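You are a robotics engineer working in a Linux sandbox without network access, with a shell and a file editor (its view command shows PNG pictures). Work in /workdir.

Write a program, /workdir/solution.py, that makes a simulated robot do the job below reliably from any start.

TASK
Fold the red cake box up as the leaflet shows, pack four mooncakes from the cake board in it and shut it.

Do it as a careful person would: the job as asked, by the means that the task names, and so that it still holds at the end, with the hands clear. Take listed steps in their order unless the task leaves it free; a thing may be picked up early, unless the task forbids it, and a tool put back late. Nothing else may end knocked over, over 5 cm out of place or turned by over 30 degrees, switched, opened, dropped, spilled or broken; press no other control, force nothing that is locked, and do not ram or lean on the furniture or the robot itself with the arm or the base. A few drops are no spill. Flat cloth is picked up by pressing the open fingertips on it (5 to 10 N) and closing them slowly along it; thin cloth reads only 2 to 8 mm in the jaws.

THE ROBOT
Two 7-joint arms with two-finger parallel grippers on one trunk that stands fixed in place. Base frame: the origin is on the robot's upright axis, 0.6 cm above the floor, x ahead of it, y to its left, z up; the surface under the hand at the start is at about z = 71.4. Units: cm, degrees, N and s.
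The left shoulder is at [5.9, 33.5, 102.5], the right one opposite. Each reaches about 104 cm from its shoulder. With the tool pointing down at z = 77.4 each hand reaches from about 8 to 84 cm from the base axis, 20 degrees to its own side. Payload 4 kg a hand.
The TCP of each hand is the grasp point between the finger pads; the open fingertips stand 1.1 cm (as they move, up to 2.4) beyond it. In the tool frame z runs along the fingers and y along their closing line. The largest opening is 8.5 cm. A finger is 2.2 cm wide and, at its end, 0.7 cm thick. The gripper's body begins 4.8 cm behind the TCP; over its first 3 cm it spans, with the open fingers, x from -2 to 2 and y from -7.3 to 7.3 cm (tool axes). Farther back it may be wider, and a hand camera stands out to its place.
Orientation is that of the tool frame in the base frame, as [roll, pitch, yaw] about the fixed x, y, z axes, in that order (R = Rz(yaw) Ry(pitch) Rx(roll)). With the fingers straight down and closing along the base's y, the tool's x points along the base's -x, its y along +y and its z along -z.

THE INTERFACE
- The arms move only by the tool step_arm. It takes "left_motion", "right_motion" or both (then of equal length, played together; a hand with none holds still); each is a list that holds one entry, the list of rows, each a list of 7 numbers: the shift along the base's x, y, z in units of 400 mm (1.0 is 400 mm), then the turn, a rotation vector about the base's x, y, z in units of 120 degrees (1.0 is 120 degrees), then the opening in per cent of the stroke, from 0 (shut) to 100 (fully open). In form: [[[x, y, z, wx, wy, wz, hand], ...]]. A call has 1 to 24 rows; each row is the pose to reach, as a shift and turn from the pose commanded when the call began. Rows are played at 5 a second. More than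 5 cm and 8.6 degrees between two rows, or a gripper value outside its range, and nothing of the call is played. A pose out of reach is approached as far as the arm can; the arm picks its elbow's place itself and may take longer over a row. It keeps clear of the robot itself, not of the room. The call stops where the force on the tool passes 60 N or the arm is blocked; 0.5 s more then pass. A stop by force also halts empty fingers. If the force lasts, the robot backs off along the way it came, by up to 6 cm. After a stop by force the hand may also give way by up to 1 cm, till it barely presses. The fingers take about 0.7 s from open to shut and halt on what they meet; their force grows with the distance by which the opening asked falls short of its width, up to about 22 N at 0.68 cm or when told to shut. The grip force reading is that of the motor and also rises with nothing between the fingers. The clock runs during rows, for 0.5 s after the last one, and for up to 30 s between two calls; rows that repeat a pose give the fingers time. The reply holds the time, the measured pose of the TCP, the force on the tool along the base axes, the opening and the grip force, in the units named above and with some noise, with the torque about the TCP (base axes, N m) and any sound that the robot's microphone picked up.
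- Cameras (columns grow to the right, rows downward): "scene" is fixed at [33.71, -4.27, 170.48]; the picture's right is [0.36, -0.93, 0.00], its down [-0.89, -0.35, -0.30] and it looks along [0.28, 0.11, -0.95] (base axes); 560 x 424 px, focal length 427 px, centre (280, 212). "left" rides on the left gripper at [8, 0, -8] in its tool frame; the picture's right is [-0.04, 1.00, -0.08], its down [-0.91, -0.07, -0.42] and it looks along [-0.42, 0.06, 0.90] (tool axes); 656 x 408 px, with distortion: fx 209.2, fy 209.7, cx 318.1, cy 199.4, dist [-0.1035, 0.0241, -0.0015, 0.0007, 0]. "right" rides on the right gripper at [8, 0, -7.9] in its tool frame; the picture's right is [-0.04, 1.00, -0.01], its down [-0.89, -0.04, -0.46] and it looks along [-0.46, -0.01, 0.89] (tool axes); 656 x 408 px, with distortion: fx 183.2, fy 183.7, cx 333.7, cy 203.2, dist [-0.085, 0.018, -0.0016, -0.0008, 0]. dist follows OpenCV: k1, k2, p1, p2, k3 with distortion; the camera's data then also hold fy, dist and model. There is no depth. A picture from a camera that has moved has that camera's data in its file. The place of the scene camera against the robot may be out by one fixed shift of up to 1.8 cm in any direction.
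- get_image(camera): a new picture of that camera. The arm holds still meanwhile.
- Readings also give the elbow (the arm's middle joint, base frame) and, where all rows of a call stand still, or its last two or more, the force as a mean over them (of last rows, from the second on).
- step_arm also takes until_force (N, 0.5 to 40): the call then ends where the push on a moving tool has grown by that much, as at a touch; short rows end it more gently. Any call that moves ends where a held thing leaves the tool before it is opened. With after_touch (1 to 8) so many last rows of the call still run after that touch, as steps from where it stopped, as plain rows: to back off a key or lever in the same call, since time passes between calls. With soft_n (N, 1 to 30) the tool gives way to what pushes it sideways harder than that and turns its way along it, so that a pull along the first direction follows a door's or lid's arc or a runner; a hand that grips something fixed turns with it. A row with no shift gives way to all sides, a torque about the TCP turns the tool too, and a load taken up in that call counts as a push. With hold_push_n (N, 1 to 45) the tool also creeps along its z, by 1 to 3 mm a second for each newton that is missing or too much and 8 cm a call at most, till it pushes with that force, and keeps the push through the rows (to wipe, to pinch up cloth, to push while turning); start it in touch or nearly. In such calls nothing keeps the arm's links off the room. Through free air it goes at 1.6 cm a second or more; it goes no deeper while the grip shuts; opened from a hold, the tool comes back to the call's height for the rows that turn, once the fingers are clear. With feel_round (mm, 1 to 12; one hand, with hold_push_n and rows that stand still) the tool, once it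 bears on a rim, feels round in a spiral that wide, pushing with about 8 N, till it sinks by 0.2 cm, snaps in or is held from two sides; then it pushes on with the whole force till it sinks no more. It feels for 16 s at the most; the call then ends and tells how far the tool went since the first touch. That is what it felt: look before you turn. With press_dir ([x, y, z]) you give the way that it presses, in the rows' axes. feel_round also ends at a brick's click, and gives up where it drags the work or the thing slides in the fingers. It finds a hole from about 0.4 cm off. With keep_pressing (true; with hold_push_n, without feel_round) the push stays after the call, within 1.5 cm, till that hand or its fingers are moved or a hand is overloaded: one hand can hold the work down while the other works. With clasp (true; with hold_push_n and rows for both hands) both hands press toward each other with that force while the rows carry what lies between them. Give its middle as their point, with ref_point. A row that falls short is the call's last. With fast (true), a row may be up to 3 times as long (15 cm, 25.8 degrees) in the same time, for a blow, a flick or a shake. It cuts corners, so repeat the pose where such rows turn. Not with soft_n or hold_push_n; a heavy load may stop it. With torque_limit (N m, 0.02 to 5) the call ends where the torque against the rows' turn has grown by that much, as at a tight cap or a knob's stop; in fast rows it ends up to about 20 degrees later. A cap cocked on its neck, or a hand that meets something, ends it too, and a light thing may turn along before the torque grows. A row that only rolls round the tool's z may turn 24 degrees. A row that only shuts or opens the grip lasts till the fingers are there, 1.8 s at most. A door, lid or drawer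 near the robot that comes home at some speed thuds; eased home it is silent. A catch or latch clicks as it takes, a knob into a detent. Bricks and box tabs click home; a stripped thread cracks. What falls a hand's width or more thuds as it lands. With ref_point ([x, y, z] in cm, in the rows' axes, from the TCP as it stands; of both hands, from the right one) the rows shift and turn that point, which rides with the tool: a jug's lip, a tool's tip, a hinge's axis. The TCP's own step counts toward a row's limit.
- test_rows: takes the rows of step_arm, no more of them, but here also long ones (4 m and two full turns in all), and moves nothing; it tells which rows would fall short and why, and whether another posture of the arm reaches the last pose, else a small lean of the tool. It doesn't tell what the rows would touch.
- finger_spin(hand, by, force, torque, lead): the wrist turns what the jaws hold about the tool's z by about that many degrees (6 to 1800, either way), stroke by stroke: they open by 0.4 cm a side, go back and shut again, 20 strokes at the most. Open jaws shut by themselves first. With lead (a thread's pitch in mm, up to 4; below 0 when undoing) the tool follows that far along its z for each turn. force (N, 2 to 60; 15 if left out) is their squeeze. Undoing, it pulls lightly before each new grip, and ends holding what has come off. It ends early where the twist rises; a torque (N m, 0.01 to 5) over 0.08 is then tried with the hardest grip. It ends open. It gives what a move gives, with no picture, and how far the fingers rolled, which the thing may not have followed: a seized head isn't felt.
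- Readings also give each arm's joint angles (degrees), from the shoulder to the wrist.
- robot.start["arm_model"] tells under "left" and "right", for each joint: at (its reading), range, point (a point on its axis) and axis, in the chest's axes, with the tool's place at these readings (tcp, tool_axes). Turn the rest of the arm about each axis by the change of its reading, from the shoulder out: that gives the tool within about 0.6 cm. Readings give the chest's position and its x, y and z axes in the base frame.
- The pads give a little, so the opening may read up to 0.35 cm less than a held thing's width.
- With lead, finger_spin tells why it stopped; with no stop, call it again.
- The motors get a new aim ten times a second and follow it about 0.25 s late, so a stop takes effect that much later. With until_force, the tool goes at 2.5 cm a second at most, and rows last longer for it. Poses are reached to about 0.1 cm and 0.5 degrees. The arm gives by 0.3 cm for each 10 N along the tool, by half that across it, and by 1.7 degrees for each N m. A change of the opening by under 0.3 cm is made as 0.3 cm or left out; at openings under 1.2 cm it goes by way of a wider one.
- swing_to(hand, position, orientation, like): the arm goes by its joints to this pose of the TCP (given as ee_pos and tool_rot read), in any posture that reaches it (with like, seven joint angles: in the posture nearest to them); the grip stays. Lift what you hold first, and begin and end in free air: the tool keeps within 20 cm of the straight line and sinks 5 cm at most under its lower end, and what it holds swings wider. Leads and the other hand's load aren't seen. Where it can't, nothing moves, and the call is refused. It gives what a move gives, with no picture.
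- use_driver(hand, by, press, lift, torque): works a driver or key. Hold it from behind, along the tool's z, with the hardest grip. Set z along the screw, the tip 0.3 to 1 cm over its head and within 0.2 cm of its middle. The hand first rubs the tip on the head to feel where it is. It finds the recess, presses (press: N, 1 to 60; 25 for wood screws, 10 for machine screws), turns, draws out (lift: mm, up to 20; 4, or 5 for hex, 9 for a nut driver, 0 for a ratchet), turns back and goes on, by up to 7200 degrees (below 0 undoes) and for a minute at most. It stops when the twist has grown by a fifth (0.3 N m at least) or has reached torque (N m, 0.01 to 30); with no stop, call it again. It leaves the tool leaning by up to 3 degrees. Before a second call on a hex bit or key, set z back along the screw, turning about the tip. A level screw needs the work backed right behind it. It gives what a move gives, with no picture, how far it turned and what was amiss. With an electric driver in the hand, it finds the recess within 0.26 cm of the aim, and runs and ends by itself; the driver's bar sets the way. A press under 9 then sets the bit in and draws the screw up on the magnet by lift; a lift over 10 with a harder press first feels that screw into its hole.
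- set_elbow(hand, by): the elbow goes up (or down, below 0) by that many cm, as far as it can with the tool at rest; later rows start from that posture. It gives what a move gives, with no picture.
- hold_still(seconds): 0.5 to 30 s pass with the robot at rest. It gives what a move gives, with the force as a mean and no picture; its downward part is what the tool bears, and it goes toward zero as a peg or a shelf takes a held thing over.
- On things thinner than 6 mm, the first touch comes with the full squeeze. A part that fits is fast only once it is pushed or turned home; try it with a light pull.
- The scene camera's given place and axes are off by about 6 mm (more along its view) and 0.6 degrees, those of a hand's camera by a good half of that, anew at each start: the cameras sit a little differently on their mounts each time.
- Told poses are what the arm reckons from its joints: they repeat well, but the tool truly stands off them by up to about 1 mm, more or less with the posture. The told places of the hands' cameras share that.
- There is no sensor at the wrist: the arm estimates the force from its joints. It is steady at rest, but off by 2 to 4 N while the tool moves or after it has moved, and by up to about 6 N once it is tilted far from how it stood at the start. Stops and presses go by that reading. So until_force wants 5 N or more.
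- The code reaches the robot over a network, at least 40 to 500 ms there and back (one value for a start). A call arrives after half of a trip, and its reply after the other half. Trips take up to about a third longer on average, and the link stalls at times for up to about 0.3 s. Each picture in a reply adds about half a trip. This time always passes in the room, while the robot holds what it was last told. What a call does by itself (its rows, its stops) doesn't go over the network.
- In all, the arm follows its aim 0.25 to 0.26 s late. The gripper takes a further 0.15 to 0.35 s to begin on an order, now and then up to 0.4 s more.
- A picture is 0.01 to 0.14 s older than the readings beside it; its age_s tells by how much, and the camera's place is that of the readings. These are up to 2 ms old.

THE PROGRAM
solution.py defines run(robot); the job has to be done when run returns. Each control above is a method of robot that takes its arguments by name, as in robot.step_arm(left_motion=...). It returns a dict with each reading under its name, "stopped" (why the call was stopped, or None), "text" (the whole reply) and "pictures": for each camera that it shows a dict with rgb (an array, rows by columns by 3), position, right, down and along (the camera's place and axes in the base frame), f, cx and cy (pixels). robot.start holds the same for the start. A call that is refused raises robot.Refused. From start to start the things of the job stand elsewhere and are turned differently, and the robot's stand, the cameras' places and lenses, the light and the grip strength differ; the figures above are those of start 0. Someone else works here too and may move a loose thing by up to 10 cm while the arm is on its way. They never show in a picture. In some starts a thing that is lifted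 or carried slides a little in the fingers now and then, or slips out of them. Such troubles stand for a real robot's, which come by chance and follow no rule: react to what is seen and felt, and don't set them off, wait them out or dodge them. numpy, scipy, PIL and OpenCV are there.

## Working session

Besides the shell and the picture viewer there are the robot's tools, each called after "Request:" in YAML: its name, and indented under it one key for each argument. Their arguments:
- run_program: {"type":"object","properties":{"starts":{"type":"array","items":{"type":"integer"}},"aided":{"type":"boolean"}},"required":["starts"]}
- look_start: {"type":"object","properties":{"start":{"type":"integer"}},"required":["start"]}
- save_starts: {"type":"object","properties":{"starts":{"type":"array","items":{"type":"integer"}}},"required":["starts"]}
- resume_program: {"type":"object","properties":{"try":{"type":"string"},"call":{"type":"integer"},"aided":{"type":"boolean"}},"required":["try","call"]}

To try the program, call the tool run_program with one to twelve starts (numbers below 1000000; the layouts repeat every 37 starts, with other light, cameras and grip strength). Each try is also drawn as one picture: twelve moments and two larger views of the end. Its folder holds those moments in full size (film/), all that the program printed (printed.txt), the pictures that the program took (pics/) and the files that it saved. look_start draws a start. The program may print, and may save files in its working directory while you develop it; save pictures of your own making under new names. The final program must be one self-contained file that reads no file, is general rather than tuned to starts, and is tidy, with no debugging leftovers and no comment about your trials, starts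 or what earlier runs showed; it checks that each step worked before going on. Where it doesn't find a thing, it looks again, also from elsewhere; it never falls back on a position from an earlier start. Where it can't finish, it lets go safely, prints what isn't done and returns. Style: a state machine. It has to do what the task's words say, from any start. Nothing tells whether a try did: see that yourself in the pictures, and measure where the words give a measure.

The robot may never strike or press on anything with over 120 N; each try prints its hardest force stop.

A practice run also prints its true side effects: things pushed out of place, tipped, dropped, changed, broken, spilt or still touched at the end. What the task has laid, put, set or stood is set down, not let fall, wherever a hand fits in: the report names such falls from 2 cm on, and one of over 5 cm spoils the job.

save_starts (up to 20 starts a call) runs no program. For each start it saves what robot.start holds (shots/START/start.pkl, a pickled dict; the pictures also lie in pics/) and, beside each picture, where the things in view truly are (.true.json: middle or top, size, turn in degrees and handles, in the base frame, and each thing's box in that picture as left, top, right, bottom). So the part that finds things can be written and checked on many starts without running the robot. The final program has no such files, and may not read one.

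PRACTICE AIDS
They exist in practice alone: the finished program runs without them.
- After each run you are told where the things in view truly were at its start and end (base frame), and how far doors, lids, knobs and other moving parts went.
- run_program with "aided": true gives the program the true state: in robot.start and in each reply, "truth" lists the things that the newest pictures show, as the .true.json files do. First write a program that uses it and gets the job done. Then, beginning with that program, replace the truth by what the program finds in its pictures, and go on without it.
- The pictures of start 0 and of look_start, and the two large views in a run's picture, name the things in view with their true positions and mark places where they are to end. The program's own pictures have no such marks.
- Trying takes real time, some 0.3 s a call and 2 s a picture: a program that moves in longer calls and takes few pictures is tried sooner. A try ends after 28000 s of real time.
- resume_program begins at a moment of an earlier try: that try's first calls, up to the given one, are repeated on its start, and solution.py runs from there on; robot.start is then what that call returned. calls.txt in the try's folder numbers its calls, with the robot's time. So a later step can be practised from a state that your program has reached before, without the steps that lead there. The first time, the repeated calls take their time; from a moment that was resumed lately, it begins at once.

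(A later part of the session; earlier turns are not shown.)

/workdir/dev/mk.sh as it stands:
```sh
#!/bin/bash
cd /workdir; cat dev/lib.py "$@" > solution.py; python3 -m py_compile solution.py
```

```bash
cd /workdir && cat src/p3_arms.py && cat src/p9_dev.py && cat mk.sh
```

```text
# ---------------------------------------------------------------------------------- the arms

NEAR, REACH = 26, 70.5  # how near to the shoulder and how far from it the wrist may come
HAND_LENGTH = 31.0      # from the wrist to the TCP
FINGER_HALF = 1.1       # half the width of a finger
FINGER_THICKNESS = 0.7
STROKE = 8.5


class Pose(collections.namedtuple('Pose', 'tip rotation gap', defaults=[0.0])):
    """A hand's pose, told by the point between its fingertips, and its opening."""

    @staticmethod
    def finger_length(gap):
        """How far the fingertips stand beyond the TCP; the fingers swing on links."""
        return np.sqrt(5.749 ** 2 - (gap / 2 - 0.55) ** 2) - 3.27

    @classmethod
    def by_corner(cls, point, rotation, side, gap=0.0):
        """The pose that has the fingertips' edge on the tool's +x or -x side at point."""
        return cls(point - side * FINGER_HALF * rotation[:, 0], rotation, gap)

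    @property
    def tcp(self):
        return self.tip - self.rotation[:, 2] * self.finger_length(self.gap)

    def shifted(self, by):
        return self._replace(tip=self.tip + by)

    def opened(self, gap):
        """The same TCP with another opening."""
        return Pose(self.tcp + self.rotation[:, 2] * self.finger_length(gap), self.rotation, gap)


def upright(camera_side):
    """The tool pointing down, with its camera to that side."""
    return np.column_stack([camera_side, np.cross(-Z, camera_side), -Z])


def leaning(rotation, toward, angle):
    return turn(np.cross(Z, toward), angle) @ rotation


def heading(angle):
    return vec(*polar(angle), 0)


def attitude(rotation):
    """A hand's rotation as its lean about x and y from pointing down, and its camera's azimuth."""
    axis = np.cross(-Z, rotation[:, 2]) + 1e-9 * X
    lean = np.degrees(np.arccos(np.clip(-rotation[2, 2], -1, 1)))
    camera_side = turn(axis, -lean) @ rotation[:, 0]
    return vec(*unit(axis)[:2] * lean, np.degrees(np.arctan2(camera_side[1], camera_side[0])))


def from_attitude(lean_x, lean_y, azimuth):
    return Rotation.from_rotvec((lean_x, lean_y, 0), degrees=True).as_matrix() @ upright(heading(azimuth))


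class Slipped(Setback):
    """What was carried has left the fingers."""


class OutOfReach(Setback):
    """An arm fell short of a pose."""


class Arms:
    """Moves the hands through poses and keeps track of what each was last told."""

    MIDDLE_AZIMUTH = {LEFT: 315, RIGHT: 45}     # with the last joint in the middle of its range
    ELBOW_OUT = [-15, 30, -45, 85, 20, 75, 145]

    def __init__(self, robot):
        self.robot = robot
        self.reply = start = robot.start
        self.clicks = 0
        self.aim = {h: Pose(None, None, min(start[h + '_finger_gap'], STROKE)) for h in OTHER}
        self.aim = {h: self.measured(h) for h in OTHER}
        self.shoulders = {h: start['chest position'] + start['arm_model'][h]['point'][1] @ vec(*start['chest axes'])
                          for h in OTHER}

    def measured(self, hand):
        rotation = Rotation.from_euler('xyz', self.reply[hand + '_tool_rot'], degrees=True).as_matrix()
        gap = self.aim[hand].gap
        return Pose(self.reply[hand + '_ee_pos'] + rotation[:, 2] * Pose.finger_length(gap), rotation, gap)

    def give(self, hand):
        """How far the hand is pushed off its aim; it gives about 1 cm for 20 N."""
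        return self.measured(hand).tcp - self.aim[hand].tcp

    def load(self, hand):
        """The force with which the hand bears down."""
        return self.reply[hand + '_contact_force'][2]

    def opening(self, hand):
        return self.reply[hand + '_finger_gap']

    def squeeze(self, hand):
        return self.reply[hand + '_grip_force']

    def strain(self, hand, point, rotation):
        """By how much the wrist would be too far from the shoulder, or too near to it."""
        wrist = point - rotation[:, 2] * (HAND_LENGTH + Pose.finger_length(0))
        distance = np.linalg.norm(wrist - self.shoulders[hand])
        return max(distance - REACH, NEAR - distance, 0)

    def in_reach(self, hand, point, rotation, axis=None):
        """The rotation, turned about axis by no more than the arm needs to reach the point."""
        if axis is None:
            axis = np.cross(Z, point - self.shoulders[hand])
        angles = np.radians(sorted(range(-45, 46), key=abs))
        options = Rotation.from_rotvec(np.outer(angles, unit(axis))).as_matrix() @ rotation
        return min(options, key=lambda r: self.strain(hand, point, r))

    def reaching(self, hand, point, rotation, side=0, axis=None):
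        """A pose within reach that has the fingertips' middle, or an edge of them, at point."""
        return Pose.by_corner(point, self.in_reach(hand, point, rotation, axis), side)

    def rows(self, hand, poses, step=4.0, least=1):
        """Poses from the hand's aim through the given ones, at most step apart."""
        rows, last = [], self.aim[hand]
        for pose in poses:
            start = last.opened(pose.gap)
            twist = Rotation.from_matrix(pose.rotation @ start.rotation.T).as_rotvec()
            way = max(np.linalg.norm(pose.tip - start.tip) / step, np.degrees(np.linalg.norm(twist)) / 8)
            count = max(least, int(np.ceil(way - 1e-6)))
            rows += [Pose(start.tip + (pose.tip - start.tip) * t,
                          Rotation.from_rotvec(twist * t).as_matrix() @ start.rotation, pose.gap)
                     for t in np.arange(1, count + 1) / count]
            last = pose
        return rows

    def encode(self, hand, pose):
        aim = self.aim[hand]
        twist = Rotation.from_matrix(pose.rotation @ aim.rotation.T).as_rotvec(degrees=True)
        return np.r_[(pose.tcp - aim.tcp) / 40, twist / 120, np.clip(pose.gap / STROKE, 0, 1) * 100].tolist()

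    def play(self, paths, carrying=False, **options):
        """Play rows for one hand or both. With until_force, tell whether it ended at a touch."""
        while any(paths.values()):
            count = min(24, max(map(len, paths.values())))
            batch = {h: (rows + rows[-1:] * count)[:count] for h, rows in paths.items() if rows}
            self.reply = self.robot.step_arm(
                **{h + '_motion': [[self.encode(h, row) for row in rows]] for h, rows in batch.items()}, **options)
            self.clicks += self.reply['text'].count('click')
            self.aim.update({h: rows[-1] for h, rows in batch.items()})
            stop = self.reply['stopped']
            if not stop and 'out of reach' not in self.reply['text']:
                paths = {h: rows[count:] for h, rows in paths.items()}
                continue
            row = re.search(r'row (\d+)', stop or '')
            played = int(np.clip(int(row.group(1)), 1, count)) if row else count
            self.aim.update({h: rows[played - 1] for h, rows in batch.items()})
            rest = {h: [self.aim[h], *paths.get(h, [])[played:]] for h in OTHER}
            self.aim.update({h: self.measured(h) for h in (OTHER if stop else batch)})
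            if stop and 'left the tool' in stop:
                if carrying:
                    raise Slipped('it slipped out of the fingers')
                paths = {h: self.rows(h, poses) for h, poses in rest.items()}
            elif stop and 'until_force' in options:
                return True
            else:
                raise Setback(stop) if stop else OutOfReach('a pose is out of reach')
        return False

    def move(self, hand, *poses, step=4.0, dwell=0, **options):
        return self.play({hand: self.rows(hand, poses + poses[-1:] * dwell, step)}, **options)

    def move_both(self, poses, count):
        """Move both hands, each to its pose, in the same rows."""
        self.play({hand: self.rows(hand, [pose], least=count) for hand, pose in poses.items()})

    def travel(self, hand, goal, *poses, step=4.0):
        """Move through free air, turning the wrist the way round that it can go."""
        start, middle = self.aim[hand], self.MIDDLE_AZIMUTH[hand]
        before, after = attitude(start.rotation), attitude(goal.rotation)
        by_joint = middle + SIGN[hand] * self.reply[hand + '_joint angles'][-1]
        before[2], after[2] = by_joint + wrap(before[2] - by_joint), middle + wrap(after[2] - middle)
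        count = 1 + int(np.linalg.norm(after - before) / 30)
        way = [Pose(start.tip + (goal.tip - start.tip) * t, from_attitude(*before + (after - before) * t), goal.gap)
               for t in np.arange(1, count) / count]
        poses = goal, *poses
        try:
            self.move(hand, *way, *poses, step=step)
        except OutOfReach:
            self.raise_elbow(hand)
            self.move(hand, *poses, step=step)
        if np.linalg.norm(self.give(hand)) > 0.18:
            self.aim[hand] = self.measured(hand)
            self.move(hand, poses[-1], step=step)
        require(np.linalg.norm(self.give(hand)) <= 0.35, f'something is in the way of the {hand} hand')

    def swing(self, hand, pose):
        """Go to a pose by the joints, so that the arm ends with its elbow out."""
        self.grip(hand, pose.gap)
        self.reply = self.robot.swing_to(
            hand=hand, position=pose.tcp.tolist(), like=self.ELBOW_OUT,
            orientation=Rotation.from_matrix(pose.rotation).as_euler('xyz', degrees=True).tolist())
        self.aim[hand] = self.measured(hand)

    def raise_elbow(self, hand):
        self.reply = self.robot.set_elbow(hand=hand, by=25)

    def grip(self, hand, gap, dwell=3):
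        self.move(hand, self.aim[hand].opened(gap), dwell=dwell)

    def wait(self, seconds):
        self.reply = self.robot.hold_still(seconds=seconds)




# ======================= development hooks
import pickle, os, traceback
np.set_printoptions(precision=2, suppress=True, linewidth=220)
TN = {'front wall': 'front', 'wall top': 'rim', 'inner wall': 'inner', 'back wall': 'back', 'lid flap': 'flap', 'left lid wing': 'left wing', 'right lid wing': 'right wing'}
def short(n): return ''.join(w[0] for w in n.split()).upper() if ' ' in n else n[:2]
class Spy:
    def __init__(s, r): s.r = r; s.start = r.start; s.Refused = r.Refused; s.n = 0; s.th = {}; s.cakes = []; s.pics = []; s.log = []
    def __getattr__(s, k):
        def f(**kw):
            rep = getattr(s.r, k)(**kw); s.n += 1
            if k == 'get_image':
                s.pics.append((kw['camera'], s.n, rep['pictures'][kw['camera']]['position']))
                t = rep.get('truth') or []
                if isinstance(t, dict): t = t.get('things', t)
                s.cakes = [q for q in t if q['name'] == 'mooncake']
                for q in t: n = q['name'].replace('red cake box ', ''); s.th[TN.get(n, n)] = q
            else:
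                s.th = {}; s.pics = []
                t = [l for l in rep['text'].split('\n') if not l.startswith(('left_', 'right_', 'chest', 'time'))]
                t = [l for l in t if re.search('stopped|reach|heard|clear|short|block', l)]
                if t: print(f'   [{s.n}] !!', ' | '.join(t)[:260])
            return rep
        return f
def truth_pose(th):
    PIV = {'left side': (-7.65, 0), 'right side': (7.65, 0), 'front': (0, -8.15), 'back': (0, 8.15)}
    m = [v for k, v in PIV.items() if k in th]; w = [th[k]['pivot'][:2] for k in PIV if k in th]
    if 'red cake box' in th: m.append((0, 0)); w.append(th['red cake box']['centre'][:2])
    if len(m) < 2: return None
    m = np.array(m, float); w = np.array(w); mc = m - m.mean(0); wc = w - w.mean(0)
    a = np.degrees(np.arctan2((mc[:, 0] * wc[:, 1] - mc[:, 1] * wc[:, 0]).sum(), (mc * wc).sum()))
    return vec(*(w.mean(0) - turn(Z, a)[:2, :2] @ m.mean(0)), a)
_look = Workplace.look; _agree = View.agreement; AG = []
def agreement(v, b): a = _agree(v, b); AG.append(a); return a
View.agreement = agreement
def look(self, *hands, **kw):
    r = self.robot; prior = self.box; AG.clear(); r.pics = []; loose = set(self.loose)
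    try: return _look(self, *hands, **kw)
    finally:
        tp = truth_pose(r.th); b = self.box; ang = {k: v['now'] for k, v in r.th.items() if 'now' in v}
        err = '' if tp is None else 'err %s %.1f' % ((b.pose - tp)[:2] @ b.axes[:2, :2], wrap(b['yaw'] - tp[2]))
        show = [k for k in PANELS if k in (kw.get('folds') or ()) or abs(ang.get(k, b[k]) - b[k]) > 8]
        print(f' [{r.n}] look', ''.join(h[0] for h in hands), np.round(b.pose, 1), err, 'ag', np.round(AG, 2), ' '.join(f"{short(k)}={b[k]:.0f}/{ang.get(k, np.nan):.0f}" for k in show), ('TILT %s' % r.th['red cake box']['tilt']) if r.th.get('red cake box', {}).get('tilt') else '')
        r.log.append(dict(n=r.n, pics=r.pics, prior=prior.state, fit=b.state, kw=kw, loose=loose, pose=tp, ang=ang, mounts=dict(self.mounts), levels=dict(self.red_levels)))
Workplace.look = look
_see = Packing.see_cakes
def see_cakes(self):
    r = self.robot; r.pics = []; got = _see(self); T = [vec(*q['centre']) for q in r.cakes]; txt = []
    for c in got:
        q = min(r.cakes, key=lambda q: np.linalg.norm(q['centre'][:2] - c.foot[:2]), default=None)
        txt.append('%s' % np.round(c.foot, 1) if q is None else '%s dD%.1f' % (np.round(c.foot - vec(*q['centre'][:2], q['foot_top_z'][0]), 1), 2 * c.radius - q['size'][0]))
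    print(f' [{r.n}] cakes {len(got)}/{len(T)}', ' '.join(txt), 'IN', *[np.round((t - self.box.origin) @ self.box.axes, 1) for t in T if self.in_box(t)])
    r.log.append(dict(n=r.n, pics=r.pics, fit=self.box.state, cakes=r.cakes, sample=self.sample_cake and tuple(self.sample_cake), mounts=dict(self.mounts), levels=dict(self.red_levels)))
    if CHEAT: got += [Cake(vec(*q['centre'][:2], q['foot_top_z'][0]), 2.3) for q in r.cakes if self.in_box(vec(*q['centre'])) and all(np.linalg.norm(q['centre'][:2] - c.foot[:2]) > 2 for c in got)]
    return got
Packing.see_cakes = see_cakes
CHEAT = False
_sq = Packing.squeezes
def squeezes(self, count):
    print('   sq%d' % count, end=' ')
    try:
        for f in _sq(self, count): print(f, end=' '); yield f
    finally: print()
Packing.squeezes = squeezes
_play = Arms.play
PEEK = set(); NOW = [0]; SHOWN = {}; JOB = []
def play(self, paths, **kw):
    try: return _play(self, paths, **kw)
    finally:
        r = self.robot; b = JOB[0].box
        for h in paths:
            g = self.give(h); q = self.reply[h + '_joint angles']; tip = self.measured(h).tip
            if b: tip, g = (tip - b.origin) @ b.axes, g @ b.axes
            print(f'      .[{r.n}] {h[0]}', np.round(tip, 1), 'give', g, 'gap', self.opening(h), self.reply[h + '_grip_force'], 'F', np.round(vec(*self.reply[h + '_contact_force']) @ (b.axes if b else np.eye(3))).astype(int), '# q', np.round(q).astype(int), 'el', np.round(self.reply[h + '_elbow']).astype(int))
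        if NOW[0] in PEEK and tip[2] < 10:
            r.get_image(camera=h); t = r.th.get('red cake box', {}); tp = truth_pose(r.th)
            print('      >', '' if tp is None else np.round(np.r_[(tp - b.pose)[:2] @ b.axes[:2, :2], wrap(tp[2] - b['yaw'])], 1), t.get('tilt') or '', ' '.join(f"{short(k)}={v['now']:.0f}" for k, v in sorted(r.th.items()) if 'now' in v and abs(v['now'] - SHOWN.get(k, 0)) > 1.5 and not SHOWN.update({k: v['now']})))
Arms.play = play
_states = Job.states
def states(self):
    acts = _states(self); out = {}
    for i, (k, f) in enumerate(acts.items()):
        def g(i=i, k=k, f=f):
            print(f'=== {i} {k} (after call {self.robot.n})'); snap(self, i); NOW[0] = i
            try: res = f()
            except Setback:
                if i in PEEK: raise RuntimeError(traceback.format_exc().split('\n')[-2]) from None
                raise
            if 'calib' in k or 'map' in k: print('   mounts', self.mounts, self.red_levels, 'z %.2f' % self.box['z'], self.robot.th.get('red cake box', {}).get('centre'), 'edge', self.table.edge)
            return res
        if FROM <= i <= TO: out[k] = g
    return out
def snap(self, i):
    d = {k: v for k, v in vars(self).items() if k not in ('robot', 'arms', 'box', 'table', 'sample_cake')}
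    if not os.path.exists(f'state{i}.pkl'): pickle.dump((d, self.box and self.box.state, self.table and vars(self.table), self.robot.n), open(f'state{i}.pkl', 'wb'))
Job.states = states
def run(robot):
    global FROM, TO, STATE
    spy = Spy(robot); job = Job(spy); JOB.append(job)
    if ':' in STATE:
        def off(c):
            n = pickle.load(open(f'/workdir/runs/{c[0]}/state{c[1]}.pkl', 'rb'))[3]
            t = [float(l.split()[1]) for l in open(f'/workdir/runs/{c[0]}/calls.txt') if l.split()[0] == str(n)]
            return abs(t[0] - robot.start['time_s'])
        c = min((c.split(':') for c in STATE.split(',')), key=off); STATE, FROM, TO = c[0], int(c[1]), int(c[2])
    if STATE:
        d, b, t, spy.n = pickle.load(open(f'/workdir/runs/{STATE}/state{FROM}.pkl', 'rb')); vars(job).update(d); job.box = Box(**b)
        job.in_work = globals().get('IN_WORK', {}) if off((STATE, FROM)) > 1 else job.in_work
        if t: job.table = TableMap.__new__(TableMap); vars(job.table).update(t)
    try: job.run(); snap(job, TO + 1); print('=== end after call', spy.n)
    except Exception: t = traceback.format_exc().split('\n'); print(*t[-2 if 'Setback' in t[-2] else -7:], sep='\n')
    finally:
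        pickle.dump(spy.log, open('looks.pkl', 'wb')); print(' ' * 3000)
#!/bin/bash
# mk.sh            -> final program ; mk.sh FROM TO [STATE] [TRIES] -> with dev hooks
cd /workdir
if [ -z "$1" ]; then cat src/p[0-8]_*.py > solution.py; else cat src/p[0-9]_*.py > solution.py; echo "FROM, TO, STATE = $1, $2, '$3'" >> solution.py; echo "PEEK = [$4]" >> solution.py; fi
python3 -m py_compile solution.py
```

```bash
cd /workdir && cat src/p5_job.py
```

```text
# ----------------------------------------------------------------------------------- the job

TABLE_GUESS = 71.4
TRIES = 5
AGAIN, DONE = 'again', 'done'
LOCKED = {'front': 90, 'rim': 87, 'inner': 93, 'left side': 91, 'right side': 91,
          'left front ear': 90, 'right front ear': 90}


def behind_panel(radius, angle):
    """The point on the outer face of a panel, folded up by angle, at radius from its hinge."""
    return (0, CARD / 2) + radius * polar(angle) - CARD / 2 * polar(angle + 90)


def out_of_the_way(hand, away):
    """The rotation of a hand that holds the box down and leans away from the work."""
    camera_side = max(np.cross(Z, away), np.cross(away, Z), key=lambda v: v @ heading(180 - 65 * SIGN[hand]))
    return leaning(upright(camera_side), away, 25)


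class Workplace:
    """What all the states share: the arms, the cameras, the box as last seen, and common moves."""

    def __init__(self, robot):
        self.robot = robot
        self.arms = Arms(robot)
        self.mounts = {hand: np.zeros(6) for hand in OTHER}
        self.red_levels = dict.fromkeys(OTHER, 0.55)
        self.box = None
        self.table = None
        self.bias = np.zeros(3)  # by how much the one camera that watches the box misplaces it
        self.in_work = {}        # the creases being folded, with the angles that they may have
        self.loose = set()       # the creases that were folded and that nothing holds

    # -- looking

    def view(self, hand):
        view = View(self.robot.get_image(camera=hand)['pictures'][hand], self.mounts[hand])
        view.set_red_level(self.red_levels[hand])
        return view

    def look(self, *hands, folds=None):
        """Find the box anew. folds names creases that were just worked, with angles to try."""
        views = [self.view(hand) for hand in hands]
        folds = folds or {}
        doubts = {**POSE_DOUBT, **dict.fromkeys(sorted(self.loose), 3), **dict.fromkeys(folds, 6)}

        def fitted(box):
            box = refine(views, search_folds(views, box, folds), doubts)[0]
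            return np.mean([view.agreement(box) for view in views]), box

        quality, box = fitted(self.box)
        for good_enough, *search in ((0.85, 13, 32, 1), (0.6, 30, 180, 2)):
            if quality < good_enough:
                quality, box = max((quality, box), fitted(search_pose(views[0], self.box, *search)), key=first)
        require(quality > 0.5, 'the box does not look as it should')
        self.box = self.box.changed({name: box[name] for name in (*POSE_DOUBT, *folds)})
        return self.box

    def inspect(self, expected=()):
        """Look at the box and the creases in work from both sides, with the hands off it."""
        self.box = self.box.changed(expected)
        self.stand_by(LEFT, RIGHT)
        self.look(LEFT, RIGHT, folds=self.in_work)
        self.loose |= set(self.in_work)
        return self.box

    # -- moving

    def park(self, hand):
        y, azimuth = (-26, 180) if hand == RIGHT else (np.clip(self.box['y'] + 30, 34, 54), 200)
        self.arms.travel(hand, Pose(vec(46, y, TABLE_GUESS + 26), upright(heading(azimuth))))

    def untangle(self):
        """Bring each arm in front of its shoulder, with its elbow out."""
        for hand in sorted(OTHER, key=lambda h: SIGN[h] * self.arms.aim[h].tip[1]):
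            self.arms.swing(hand, Pose(vec(48, -SIGN[hand] * 26, TABLE_GUESS + 32), upright(-X)))

    def stand_by(self, *hands):
        """Bring hands to their waiting places, from which they see each wall at different slants."""
        for hand in hands:
            ahead = 9 * self.box.ex[0] ** 2 if hand == RIGHT else 0
            spot = self.box.origin + (ahead - 1, -SIGN[hand] * 20, 17)
            self.arms.travel(hand, self.arms.reaching(hand, spot, upright(-X)))

    def outward(self, hand):
        return SIGN[hand] * self.box.ex

    def approach(self, hand, target):
        """Bring a hand to the pose target() by the box, while the other hand watches the box."""
        for _ in range(TRIES):
            self.stand_by(OTHER[hand])
            self.arms.travel(hand, target())
            before = self.box.pose
            shift = self.look(OTHER[hand]).pose - before
            if np.all(abs(shift) < (1.1, 1.1, 3)):
                self.bias = shift * 2 / 3
                return self.correct_bias()
        raise Setback('the box does not stay in its place')

    def correct_bias(self):
        self.box = self.box.moved_to(self.box.pose - self.bias)
        return self.box

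    def watch(self, hand):
        """Have the hand that watched an approach look once more."""
        self.look(hand)
        return self.correct_bias()

    def hold(self, hand, spot, rotation, press, side=0):
        """Pin the box to the table: press the fingertips on a spot, aiming press cm under it."""
        def above(height):
            return self.arms.reaching(hand, self.box.point(*spot) + height * Z, self.box.axes @ slant, side)

        slant = self.box.axes.T @ rotation
        self.approach(hand, lambda: above(12 - spot[2]))
        self.arms.travel(hand, above(11 - spot[2]), above(0.7), step=1.5)
        self.arms.move(hand, above(-press), step=0.6)
        require(self.arms.give(hand)[2] > press - 0.5, 'the box is not under the fingers')
        return self.watch(OTHER[hand])

    def hold_floor(self, hand, spot, away):
        return self.hold(hand, (*spot, CARD), out_of_the_way(hand, away), 1.8)

    def lift_off(self, hand):
        aim = self.arms.aim[hand]
        self.arms.move(hand, aim.shifted(2.4 * Z), step=0.8)
        clear = self.arms.reaching(hand, vec(*aim.tip[:2], self.box['z'] + 12), aim.rotation)
        self.arms.move(hand, clear._replace(gap=aim.gap), step=2)

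    def let_go(self):
        """Draw both hands back along their fingers; the one that pins the box goes last."""
        for hand in sorted(OTHER, key=lambda h: self.arms.give(h)[2]):
            for _ in range(2):
                try:
                    self.draw_back(hand)
                    break
                except OutOfReach:
                    self.arms.raise_elbow(hand)
                except Setback as trouble:
                    print(f'The {hand} hand could not draw back all the way: {trouble}')

    def draw_back(self, hand):
        """Open and withdraw a hand; it opens wide where folded card may spring back against it."""
        arms = self.arms
        if arms.opening(hand) > 0.1:
            arms.grip(hand, np.clip(arms.opening(hand) + 0.8, 8 if self.in_work else 3, STROKE), dwell=6)
        pose = arms.measured(hand).shifted(0.5 * Z)
        back = pose.tip - 8 * pose.rotation[:, 2]
        clear = [arms.reaching(hand, point, pose.rotation)._replace(gap=pose.gap)
                 for point in (back, vec(*back[:2], max(back[2], TABLE_GUESS + 17)))]
        if pose.tip[2] < TABLE_GUESS + 24:
            arms.move(hand, pose, *clear, step=1)

    def slide_box(self, *needs):
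        """Slide the box with the left hand to where the coming work can best be done."""
        arms = self.arms
        for _ in range(TRIES):
            goal = self.table.best_pose(needs, arms.shoulders)
            now, best = self.table.awkwardness([self.box.pose, goal], needs[0], arms.shoulders)
            if now < best + 2:
                return
            self.park(RIGHT)
            self.drag(goal)
        raise Setback('the box does not follow the hand')

    def drag(self, goal):
        """Pinch a side wall and lead the box by it along a free route."""
        arms = self.arms
        x = -SIDE_X if self.box['left side'] > 60 else SIDE_X

        def over(pose, height, gap=0):
            box = self.box.moved_to(pose)
            return Pose(box.point(x, 0, height), upright(-box.ey), gap)

        self.stand_by(LEFT)
        start = self.look(LEFT).pose
        arms.travel(LEFT, over(start, 10, 3.5), over(start, 1.6, 3.5), step=2)
        arms.move(LEFT, over(start, 1.6), dwell=4)
        require(0.05 < arms.opening(LEFT) < 0.6, 'the wall is not between the fingers')
        route = self.table.route(start, goal)
        arms.move(LEFT, *(over(pose, 1.8) for pose in (start, *route)), step=1.2, dwell=1)
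        arms.move(LEFT, over(goal, 1.6), over(goal, 1.6, 3.5), dwell=3)
        self.lift_off(LEFT)
        self.box = self.box.moved_to(goal)
        self.inspect()


class Survey(Workplace):
    """The states that find the blank and the table and measure how the cameras sit."""

    LOOKOUTS = ((48, 16), (56, 28), (54, 2))

    def find_box(self):
        self.untangle()
        for x, y in self.LOOKOUTS:
            self.arms.travel(LEFT, Pose(vec(x, y, TABLE_GUESS + 30), upright(-X)))
            view = self.view(LEFT)
            box = find_blank(view, TABLE_GUESS)
            if view.agreement(box) > 0.8:
                self.box, self.red_levels[LEFT] = box, view.red_level
                return
        raise Setback('the flat box is nowhere in sight')

    def feel_table(self):
        """Take the table's height from a touch on the box's floor."""
        arms = self.arms
        spot = Pose(self.box.point(0, 0, CARD), upright(-X))
        arms.travel(LEFT, spot.shifted(10 * Z), spot.shifted(3 * Z))
        touched = arms.move(LEFT, spot.shifted(-2.5 * Z), step=0.25, until_force=8)
        tip = arms.measured(LEFT).tip
        arms.travel(LEFT, spot.shifted(20 * Z))
        require(touched, 'the table is not where it seemed')
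        self.box = self.box.changed({'z': tip[2] - CARD})
        require(np.linalg.norm(self.look(LEFT).origin - tip) < 6, 'the box has been moved')

    def calibrate(self, hand, azimuths):
        """Fit the camera's mount to pictures of the flat blank, taken with the hand turned about."""
        views = []
        for azimuth, (y, height) in zip(azimuths, ((0, 14), (7, 27), (12, 17))):
            spot = self.box.point(0, y, height)
            self.arms.travel(hand, self.arms.reaching(hand, spot, upright(heading(azimuth))))
            views.append(self.view(hand))
        self.red_levels[hand] = np.median([learn_red_level(view, self.box) for view in views])
        for view in views:
            view.set_red_level(self.red_levels[hand])
        box, mount = refine(views, self.box, POSE_DOUBT, np.zeros(6))
        if min(view.agreement(box) for view in views) < 0.8:
            self.stand_by(hand)
            self.look(hand)
            raise Setback('the box has been moved')
        self.box, self.mounts[hand] = box, mount
        return views

    def map_table(self):
        self.park(RIGHT)
        views = self.calibrate(LEFT, (180, 340, 260))
        self.park(LEFT)
        views += [self.view(LEFT), *self.calibrate(RIGHT, (20, 100, 180))]
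        self.table = TableMap(views, self.box)
        self.stand_by(RIGHT)


class Tray(Workplace):
    """The states that fold the tray: the leaflet's pictures 2 to 5.

    A crease springs back to about two thirds of its fold, so each is folded well past its end.
    """

    def prise_up(self, hand, hinge, outward, width, rotation):
        """Raise a panel that lies flat, by pressing the side of the shut fingers on its cut edge.

        Friction lifts the edge only a little. So one fingertip lifts it that far, the hand rolls
        till the other one reaches below the edge, and that one takes it the rest of the way.
        """
        arms, holder = self.arms, OTHER[hand]
        pinned = arms.aim[holder]
        firm = pinned.shifted(-np.interp(arms.load(holder), [18, 30], [1, 0]) * Z)

        def hindrance(way):
            return arms.strain(hand, hinge + 6 * outward, leaning(rotation, way, 22)) - way @ pinned.rotation[:, 2]

        along = min(np.cross(Z, outward), np.cross(outward, Z), key=hindrance)
        to_corner = -(FINGER_HALF * outward + FINGER_THICKNESS * along) @ rotation

        def at(u, z, twist=8, roll=0, lean=0):
            point = hinge + u * outward + z * Z
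            twisted = turn(np.cross(along, outward), twist) @ rotation
            slant = arms.in_reach(hand, point, leaning(leaning(twisted, along, roll), outward, lean))
            return Pose(point - slant @ to_corner, slant)

        def corner():
            pose = arms.measured(hand)
            return pose.tip + pose.rotation @ to_corner - hinge

        arms.travel(hand, at(width + 0.8, 9), at(width + 0.8, 1), step=3)
        arms.move(hand, at(width + 0.8, -0.25), step=0.5)
        hinge = hinge + corner()[2] * Z
        arms.move_both({hand: at(width + 0.2, -0.15), holder: firm}, 3)
        arms.move_both({hand: at(width - 1.7, -0.45), holder: firm.shifted(0.7 * outward)}, 6)
        u, z = corner() @ outward - 1.65, -0.45
        for _ in range(4):
            z += 0.5 - corner()[2]
            arms.move(hand, at(u, z), step=0.2)
        arms.move(hand, *(at(u, z, roll=roll) for roll in (5, 10, 15, 19)), at(u, z, 2, 19), at(u, z, -4, 19))
        arms.move(hand, at(u - 0.2, z + 0.7, -4, 19, 10), at(u - 0.9, z + 2.8, -4, 19, 10), step=0.3, dwell=4)
        arms.move_both({hand: at(width + 1, 3.2, 0), holder: pinned}, 5)
        arms.move(hand, at(width + 1.2, 0.3, 0), step=1)

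    def fold_first_side(self):
        """Fold the side that is the easier to get at as the blank lies."""
        box, table, shoulders = self.box, self.table, self.arms.shoulders

        def difficulty(option):
            side, away = option
            worker, holder = box.origin + 14 * self.outward(side), box.origin + 14 * away
            stretch = [np.linalg.norm((p - shoulders[h])[:2]) - REACH for h, p in ((LEFT, worker), (RIGHT, holder))]
            wanting = [*stretch, 1 - table.depth(worker[:2]), 4 - table.room(worker[None, :2])[0]]
            return (np.maximum(wanting, 0) ** 2).sum() + (holder - worker)[1] / 2 + 12 * away @ self.outward(side)

        side, away = min(((side, turn(Z, swing) @ -self.outward(side))
                          for side in OTHER for swing in range(-40, 41, 10)), key=difficulty)
        self.fold_side(side, LEFT, away)

    def fold_second_side(self):
        side = min(OTHER, key=lambda s: self.box[s + ' side'])
        self.fold_side(side, side, -self.outward(side))

    def fold_side(self, side, hand, away):
        arms, name = self.arms, side + ' side'
        self.in_work = {name: range(0, 91, 10), side + ' front ear': (-25, 0), side + ' back ear': (-25, 0)}
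        box = self.hold_floor(OTHER[hand], (0, 0), away)
        outward = self.outward(side)
        hinge = box.origin + SIDE_X * outward

        def at(u, z, lean=0):
            return arms.reaching(hand, hinge + u * outward + z * Z, leaning(upright(-outward), outward, lean), 1)

        def arc(angle):
            return at(*behind_panel(3.6, angle), np.interp(angle, [50, 95], [0, 20]))

        if box[name] < 25:
            self.prise_up(hand, hinge, outward, 4.35, upright(-outward))
        else:
            arms.travel(hand, at(5.6, 9), at(5.6, 0.4), step=2)
        arms.move(hand, at(4, 0.3), *map(arc, np.linspace(15, 162, 24)), step=0.7)
        arms.wait(4)
        arms.move(hand, *map(arc, (125, 100, 80, 65)), at(7, 9), step=1.5)
        self.lift_off(OTHER[hand])
        require(self.inspect({name: 90})[name] > 72, f'the {name} is not up')

    def fold_ear(self, hand, end):
        arms, name, wall = self.arms, f'{hand} {end} ear', hand + ' side'
        sign = 1 if end == 'back' else -1
        self.in_work = {name: range(-30, 91, 15), wall: range(60, 91, 10)}
        box = self.hold_floor(OTHER[hand], (0, -4 * sign), -self.outward(hand))

        def at(u, v, z):
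            """The finger's middle, 1.5 cm up from its tip, u outside the wall and v beyond its end."""
            point = box.point(SIGN[hand] * (SIDE_X + u), sign * (EAR_Y + v), z)
            rotation = arms.in_reach(hand, point, upright(-box.ey), box.ex)
            return Pose(point + 1.5 * rotation[:, 2], rotation)

        def arc(angle, z=2.7):
            return at(*(3.9 * polar(90 + angle) + 1.3 * polar(angle)), z)

        arms.travel(hand, arc(-60, 8.5))
        arms.travel(hand, arc(-60), step=1.5)
        arms.move(hand, *map(arc, range(-48, 161, 8)))
        arms.wait(3)
        arms.move(hand, *map(arc, (135, 110, 90, 70, 60)), arc(60, 8.5), at(3.8, -4, 8.5))
        arms.move(hand, at(3.8, -4, 4), at(1.15, -4, 4), step=1, dwell=3)
        arms.move(hand, at(3.8, -4, 4), at(6, -4, 10), step=1.5)
        self.lift_off(OTHER[hand])
        box = self.inspect({name: 90, wall: 90})
        require(box[name] > 55 and box[wall] > 75, f'the {name} is not folded in')

    def hold_for_front(self):
        return self.hold_floor(LEFT, (-1.2, 1.6), unit(self.box.ey - self.box.ex))

    def fold_front(self):
        """Curl the front's three creases, then push the front wall upright."""
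        arms = self.arms
        self.in_work = {'front': range(0, 71, 10), 'inner': range(0, 61, 15)}
        box = self.hold_for_front()

        def at(u, z, lean=0):
            rotation = leaning(upright(-box.ey), -box.ey, lean)
            return arms.reaching(RIGHT, box.point(0, -END_Y - u, z), rotation, -1, box.ey)

        def curl(angle):
            point = (0, 0.1) + WALL * polar(angle) + 0.7 * polar(2 * angle) + 2.7 * polar(3 * angle + 12)
            return at(*point, min(20, angle * 1.5))

        def push(angle):
            return at(*(3.4 * polar(angle)), np.interp(angle, [15, 30, 55, 85], [20, 30, 25, 0]))

        arms.travel(RIGHT, at(10, 12).shifted(14 * box.ex))
        if box['front'] + box['inner'] < 15:
            self.prise_up(RIGHT, box.point(0, -12.9, 0), -box.ey, 4.2, upright(-box.ey))
        else:
            arms.travel(RIGHT, at(10, 10), at(10, 0.4), step=2)
        arms.move(RIGHT, at(8.5, 0.3), *map(curl, range(0, 41, 2)), step=0.7)
        arms.wait(2)
        arms.move(RIGHT, curl(30), curl(20), at(9, 3, 10), at(8, 0.6, 10), step=1)
        arms.move(RIGHT, at(6, 0.7, 15), at(4.7, 0.8, 18), *map(push, range(18, 99, 8)), step=0.7)
        arms.wait(3)
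        arms.move(RIGHT, at(4, 3), at(6, 5), at(6, 12), at(6, 14).shifted(14 * box.ex))
        self.lift_off(LEFT)
        require(self.inspect({'front': 45, 'rim': 3, 'inner': 45})['front'] > 33, 'the front wall is not up')

    def roll_inner_wall(self):
        """Draw the inner wall over the ears, pinch it upright and press on it till its tabs click."""
        arms = self.arms
        if self.box['front'] < 33:
            self.fold_front()
        self.in_work = {'front': range(20, 91, 10), 'rim': (3, 30, 87), 'inner': (45, 70, 93)}
        box = self.hold_for_front()

        def astride(y, z, lean, squeeze=0):
            """The inner fingertip at y, z and the outer finger against the front wall or its top."""
            point = box.point(2.3, y, z + 0.3)
            slant = leaning(leaning(upright(-box.ex), box.ex, 22), box.ey, lean)
            rotation = arms.in_reach(RIGHT, point, slant, box.ex)
            _, inward, up = rotation[:, 1] @ box.axes
            span = 4.4 if z > 5 else (y + 8.3) / inward if up > 0 else (y + 8.3) * inward + (z - 4.5) * up
            return Pose(point - rotation[:, 1] * span / 2, rotation, span - squeeze)

        def pinch(*places):
            for place in places:
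                arms.move(RIGHT, astride(*place), step=0.3, dwell=2)

        def on_rim(z, y=-7.7, x=-4.7):
            return arms.reaching(LEFT, box.point(x, y, z), leaning(upright(box.ey), -box.ex, 42), axis=Z)

        arms.travel(RIGHT, astride(-14.5, 14, -10).shifted(12 * box.ex), astride(-14.5, 11, -20))
        ceiling = np.interp(box['rim'] + box['inner'], [55, 85], [7.1, 5.4])
        over_the_top = ((-14.5, 6, -20), (-11, 6.6, -20), (-8.5, 7.1, -25), (-7, 7.1, -30),
                        (-6.1, 6.6, -30), (-5.6, 6, -30), (-5.2, 5.4, -30))
        arms.move(RIGHT, *(astride(y, min(z, ceiling), lean) for y, z, lean in over_the_top), step=1)
        pinch((-5, 4.8, -25), (-5.2, 3.9, -20), (-5.7, 3, -10), (-6.3, 2.4, 0), (-6.5, 2.3, 18), (-6.6, 2.2, 36, 0.3),
              (-7, 2, 36, 0.7), (-7.1, 1.9, 18, 0.3), (-7.35, 1.5, 0))
        if arms.opening(RIGHT) > 1.5 or box['front'] > 80:
            # The tabs have run aground short of their slots: take the wall lower down and lift it.
            pinch((-5.3, 2.5, 0), (-5.3, 1, 0), (-6, 1, 0), (-6.6, 1.3, 0), (-7.35, 1.7, 0), (-7.35, 1.9, 0, 0.9))
        require(0.6 < arms.opening(RIGHT) < 1.7, 'the inner wall jams')
        self.lift_off(LEFT)
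        arms.travel(LEFT, on_rim(11, x=-7), on_rim(6), step=2)
        for _ in range(3):
            arms.move(LEFT, on_rim(arms.measured(LEFT).tip[2] - box['z'] - 1.7, -7.2), step=0.4, dwell=3)
        arms.move(RIGHT, astride(-7.35, 1.8, 0, -2), dwell=4)
        arms.move(RIGHT, *(arms.aim[RIGHT].shifted(x * box.ex + z * Z) for x, z in ((3, 7), (12, 12))), step=3)
        self.lift_off(LEFT)
        box = self.inspect(LOCKED)
        require(arms.clicks and box['front'] > 80, 'the inner wall has not locked')
        self.box = box.changed(LOCKED)
        self.loose -= set(LOCKED)
```

```bash
cd /workdir && cat src/p6_lid.py src/p8_run.py; ./mk.sh 0 20; cat tools/sum.sh tools/log.sh
```

```text
class Lid(Workplace):
    """The states that raise the lid, fold its wings and flap, and shut it: pictures 6 to 8."""

    def from_the_left(self, point, roll=0):
        """A rotation that lays the left hand's fingers low, so that they get under the lid."""
        ex = self.box.ex
        return self.arms.in_reach(LEFT, point, turn(ex, -roll) @ leaning(upright(ex), -ex, 55), Z)

    def clear_back_hinge(self):
        """Nudge the left back ear in: a hand in the tray may have pushed it out over the back wall."""
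        def at(y, z, x=-4):
            point = self.box.point(x, EAR_Y + y, z)
            return self.arms.reaching(LEFT, point, upright(self.box.ey), -1, self.box.ex)

        self.arms.travel(LEFT, at(2.5, 12, -15), at(2.5, 8))
        self.arms.move(LEFT, at(2.5, 2), at(-0.2, 2), step=0.8, dwell=3)
        self.arms.move(LEFT, at(2.5, 2), at(2.5, 8), at(6, 10, -15), step=2)

    def raise_lid(self):
        """Tip the tray by its front wall, put a finger under the lifted lid and push that upright."""
        arms = self.arms
        self.in_work = {'back': range(0, 61, 10)}

        def pinch(z, gap=0, tilt=0):
            foot, tipped = self.box.point(2.5, -8.3, 0), turn(self.box.ex, tilt)
            rotation = arms.in_reach(RIGHT, foot, upright(-self.box.ex), self.box.ey)
            return Pose(foot + tipped @ (0.5 * self.box.ey + z * Z), tipped @ rotation, gap)

        def low(x, y, z):
            return Pose(box.point(x, y, z), self.from_the_left(box.point(x, y, z)))

        def arc(angle, x=-8.7):
            below = np.interp(angle, [35, 90], [2.6, 1.4])
            return low(x, *((END_Y, CARD / 2) + 14 * polar(angle) + below * polar(angle - 90)))

        self.approach(RIGHT, lambda: pinch(11, 3))
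        arms.travel(RIGHT, pinch(9, 3), pinch(1, 3), step=1.5)
        arms.move(RIGHT, pinch(1), dwell=4)
        require(0.6 < arms.opening(RIGHT) < 1.3, 'the front wall is not between the fingers')
        box = self.watch(LEFT)
        self.clear_back_hinge()
        arms.travel(LEFT, low(-15, 19, 8))
        arms.move(RIGHT, *(pinch(1, tilt=tilt) for tilt in range(3, 22, 3)))
        arms.travel(LEFT, low(-8.5, 19, 7), step=2)
        arms.move(RIGHT, *(pinch(1, tilt=tilt) for tilt in range(18, -1, -2)), pinch(0.6))
        arms.move(LEFT, *map(arc, range(39, 89, 7)), step=1.5)
        arms.wait(3)
        arms.move(LEFT, *map(arc, (75, 60, 45, 35)), arc(35, -15), step=2)
        arms.move(RIGHT, pinch(0.8, 3), dwell=3)
        self.lift_off(RIGHT)
        require(self.inspect({'back': 35})['back'] > 20, 'the lid is not up')

    def fold_wing(self, hand):
        """Put a finger under the wing, press the lid down beside it and fold the wing over."""
        arms, holder, name = self.arms, OTHER[hand], hand + ' wing'
        self.in_work = {name: range(0, 101, 20), 'back': range(15, 56, 10)}
        slid = np.zeros(3)

        def at(u, z, lean=35):
            outward = self.outward(hand)
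            rotation = leaning(upright(-outward), outward, lean)
            point = self.box.point(0, 20.5, z) + (WING_X + u) * outward + slid
            return arms.reaching(hand, point, rotation, 1, rotation[:, 0])

        def arc(angle):
            radius = np.interp(angle, [50, 90, 150], [1.9, 2.4, 2.7])
            return at(*behind_panel(radius, angle), np.interp(angle, [60, 110], [35, 20]))

        def press(angle, height=1):
            point = box.point(0, *((END_Y, height) + 12 * polar(angle)))
            away = unit(self.outward(holder) + 0.7 * unit((arms.shoulders[holder] - point) * (1, 1, 0)))
            return arms.reaching(holder, point, out_of_the_way(holder, away))

        box = self.approach(hand, lambda: at(7, 9))
        top = box['back'] + 15
        arms.travel(hand, at(7, 8), at(6, 3), at(1.3, 1.5), step=2)
        arms.travel(holder, press(top, 6), press(top))
        arms.move(holder, *map(press, np.linspace(top, 0, 11)), press(0, -1.5), step=0.8)
        slid = (arms.measured(holder).tip - press(0).tip) * (1, 1, 0)
        arms.move(hand, *map(arc, range(55, 176, 8)), step=0.7)
        arms.wait(4)
        arms.move(hand, *map(arc, (140, 115, 90, 70)), at(7, 9, 20), step=1.5)
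        arms.move(holder, *map(press, np.linspace(0, top, 11)), press(top, 6), step=1.1)
        require(self.inspect({name: 90})[name] > 65, f'the {name} is not folded in')

    def fold_flap(self):
        """Draw the lid upright by its flap, grip the flap by its faces and bend it over."""
        arms = self.arms
        self.in_work = {'flap': range(0, 81, 20), 'back': range(15, 66, 10)}
        box = self.hold_floor(RIGHT, (0.6, 0), self.box.ex)
        slant = leaning(upright(box.ex), -box.ex, 15)

        def hook(angle, gap=8, above=0):
            """The far finger's pad just behind the flap's edge."""
            point = box.point(-1, *((END_Y, above - 1.9) + 23 * polar(angle)))
            rotation = arms.in_reach(LEFT, point - gap / 2 * box.ey, slant, box.ex)
            return Pose(point + rotation[:, 1] * gap / 2, rotation, gap)

        def face(angle, fold, gap=0, radius=1.4):
            point = (END_Y, CARD / 2) + (WALL + LID) * polar(angle) + radius * polar(angle + fold)
            point += max(gap - CARD, 0) / 2 * polar(angle + fold + 90)
            return Pose(box.point(-1, *point), turn(box.ex, angle + fold - 90) @ slant, gap)

        start = box['back'] + 0.8 * box['lid'] - 8
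        arms.travel(LEFT, hook(start, above=13).shifted(-12 * box.ex - 8 * box.ey), hook(start, above=11))
        arms.move(LEFT, *(hook(a, np.interp(a, [50, 86], [8, 3])) for a in np.linspace(start, 86, 11)), step=2)
        for gap in (2, 1, 0):
            arms.move(LEFT, face(87, 3, gap), dwell=2)
        require(0.1 < arms.opening(LEFT) < 0.6, 'the flap is not between the fingers')
        arms.move(LEFT, *(face(np.interp(f, [3, 70, 92], [87, 35, 32]), f) for f in np.linspace(9, 92, 15)), step=2)
        arms.move(LEFT, *(face(*step) for step in np.linspace((34, 85), (48, 52), 5)), step=2)
        arms.move(LEFT, face(48, 52, 2), dwell=4)
        arms.move(LEFT, face(48, 52, 2, 8), face(48, 52, 2, 8).shifted(-14 * box.ex - 8 * box.ey), step=2)
        self.lift_off(RIGHT)
        require(self.inspect({'flap': 45})['flap'] > 20, 'the flap is not folded')

    def shut_lid(self):
        """Bring the lid down with the left hand, while the right one tucks the flap in."""
        arms = self.arms
        self.in_work = {'back': range(30, 91, 15), 'lid': range(0, 91, 10), 'flap': (45, 90)}
        slant = leaning(upright(-self.box.ey), self.box.ex, 15)
        box = self.hold(RIGHT, (-2, -7.9, 4.6), leaning(slant, -self.box.ey, 20), 0.8, -1)
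        pinned = arms.aim[RIGHT]

        def sweep(angle, x=-4):
            """One finger leads the lid; as that comes down, the other one backs the back wall."""
            wall = np.interp(angle, [0, 48, 90, 125, 140, 180, 183], [0, 48, 80, 85, 90, 90, 92])
            lead = (END_Y + np.interp(angle, [110, 150], [0.55, 0]), 0) + WALL * polar(wall) + behind_panel(7.3, angle)
            lead += 4 * (polar(min(angle, 90)) - (0, 1))
            gap = np.interp(angle, [40, 110], [0, STROKE])
            roll = np.interp(angle, [100, 120, 150], [35, 55, 34] if box['lid'] > 25 else [0, 14, 34])
            if angle > 150:
                along, down = 8.7 - lead[0], lead[1] - 3
                gap, roll = np.hypot(along, down), np.degrees(np.arctan2(down, along))
            point = box.point(x, *(lead + gap / 2 * polar(-roll)))
            return Pose.by_corner(point, self.from_the_left(point, roll), -1, gap)

        def tuck(angle, droop, radius):
            """The finger's side against the flap, which droops from the lid's edge by this angle."""
            point = (END_Y + 0.2, WALL) + LID * polar(angle) + behind_panel(radius, 180 + droop)
            return arms.reaching(RIGHT, box.point(-3, *point), leaning(slant, -box.ey, 5), -1)

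        start = np.clip(box['back'] + box['lid'] - 16, 16, 140)
        arms.travel(LEFT, sweep(start, -13).shifted(7 * Z), sweep(start, -12))
        arms.move(LEFT, sweep(start, -6), *map(sweep, np.arange(start + 5, 130, 10)), step=1.5)
        arms.move(LEFT, sweep(140), sweep(152), step=0.7)
        require(arms.give(LEFT)[2] < 1.2, 'the wings do not go in')
        arms.move(RIGHT, pinned.shifted(1.6 * Z), pinned.shifted(2.7 * Z - 1.6 * box.ey), step=0.5)
        arms.move(RIGHT, pinned.shifted(5 * Z - 4 * box.ey), tuck(152, 15, 6), tuck(152, 20, 4.4))
        arms.move(RIGHT, *(tuck(152, droop, 4.2) for droop in range(30, 71, 10)), step=0.5)
        for angle, *flap in ((156, 88, 3.8), (162, 100, 3.2), (168, 104, 2.5)):
            arms.move_both({LEFT: sweep(angle), RIGHT: tuck(angle, *flap)}, 4)
        arms.move(LEFT, sweep(174), step=0.4)
        require(arms.give(LEFT)[2] < 1.2, 'the lid does not go down')
        arms.move(RIGHT, pinned.shifted(1.7 * Z - 1.1 * box.ey), pinned.shifted(5 * Z - 4 * box.ey), step=0.5)
        arms.move(LEFT, sweep(180), sweep(181), step=0.4, dwell=3)
        arms.move(LEFT, sweep(181).shifted(3 * Z), step=0.5)
        arms.move(LEFT, sweep(181).shifted(10 * Z), step=2)
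        self.lift_off(RIGHT)
        arms.wait(5)
        box = self.inspect({'back': 90, 'lid': 90, 'flap': 90})
        require(box['back'] + box['lid'] > 174 and box['flap'] > 65, 'the lid is not shut')


class Job(Survey, Tray, Lid, Packing):
    """The state machine. A state that meets a setback lets go, looks again and has another try."""

    def states(self):
        return {
            'find the box': self.find_box,
            'feel the table': self.feel_table,
            'map the table': self.map_table,
            'fold one side up': self.fold_first_side,
            'turn the box to the hands': partial(self.slide_box, FOR_WALLS, FOR_FRONT, FOR_LID),
            'fold the other side up': self.fold_second_side,
            'fold the right front ear in': partial(self.fold_ear, RIGHT, 'front'),
            'fold the right back ear in': partial(self.fold_ear, RIGHT, 'back'),
            'fold the left front ear in': partial(self.fold_ear, LEFT, 'front'),
            'fold the left back ear in': partial(self.fold_ear, LEFT, 'back'),
            'make room for the front': partial(self.slide_box, FOR_FRONT, FOR_LID),
            'fold the front wall up': self.fold_front,
            'roll the inner wall in': self.roll_inner_wall,
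            'make room for the lid': partial(self.slide_box, FOR_LID, FOR_PACKING),
            'raise the lid': self.raise_lid,
            'fold the left wing in': partial(self.fold_wing, LEFT),
            'fold the right wing in': partial(self.fold_wing, RIGHT),
            'fold the flap': self.fold_flap,
            'bring the box to the cakes': partial(self.slide_box, FOR_PACKING),
            'pack the cakes': self.pack_cakes,
            'shut the lid': self.shut_lid,
        }

    def run(self):
        actions = self.states()
        order = [*actions, DONE]
        state, setbacks = order[0], 0
        while state != DONE:
            try:
                if self.in_work:
                    self.inspect()
                if actions[state]() != AGAIN:
                    state = order[order.index(state) + 1]
                setbacks, self.in_work = 0, {}
            except (Setback, self.robot.Refused) as trouble:
                print(f'Setback at "{state}": {trouble}')
                self.let_go()
                setbacks += 1
                if setbacks == TRIES:
                    print('Not done:', '; '.join(order[order.index(state):-1]))
                    return
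        print('The box is folded, packed and shut.')


def run(robot):
    Job(robot).run()
#!/bin/bash
# sum.sh NNN : setbacks and the last looks of each try of a run
for d in /workdir/runs/$1_*; do r=$(basename $d); echo "## $r"; /workdir/tools/log.sh $r > /tmp/l.txt
grep -E "Setback|Not done|Error|thud" /tmp/l.txt | cut -c1-120 | uniq -c | sed 's/^ *//'; grep " cakes " /tmp/l.txt | grep IN | tail -1 | sed 's/^ *\(\[[0-9]*\] cakes ...\).*IN/\1/'; grep "look lr" /tmp/l.txt | tail -1; done
#!/bin/bash
# log.sh RUNDIR [pattern-to-drop] ; Q=1 keeps joints
grep -v '^ *$' /workdir/runs/$1/printed.txt | grep -v "${2:-^      [.>]}" | if [ -z "$Q" ]; then sed 's/ # q.*//'; else cat; fi | sed 's/  */ /g; s/\[ /[/g; s/ \]/]/g; s/; the commanded pose.*//; s/, approached as far as the arm can//; s/ (1 is at the shoulder)//' | cut -c1-${W:-170}
```

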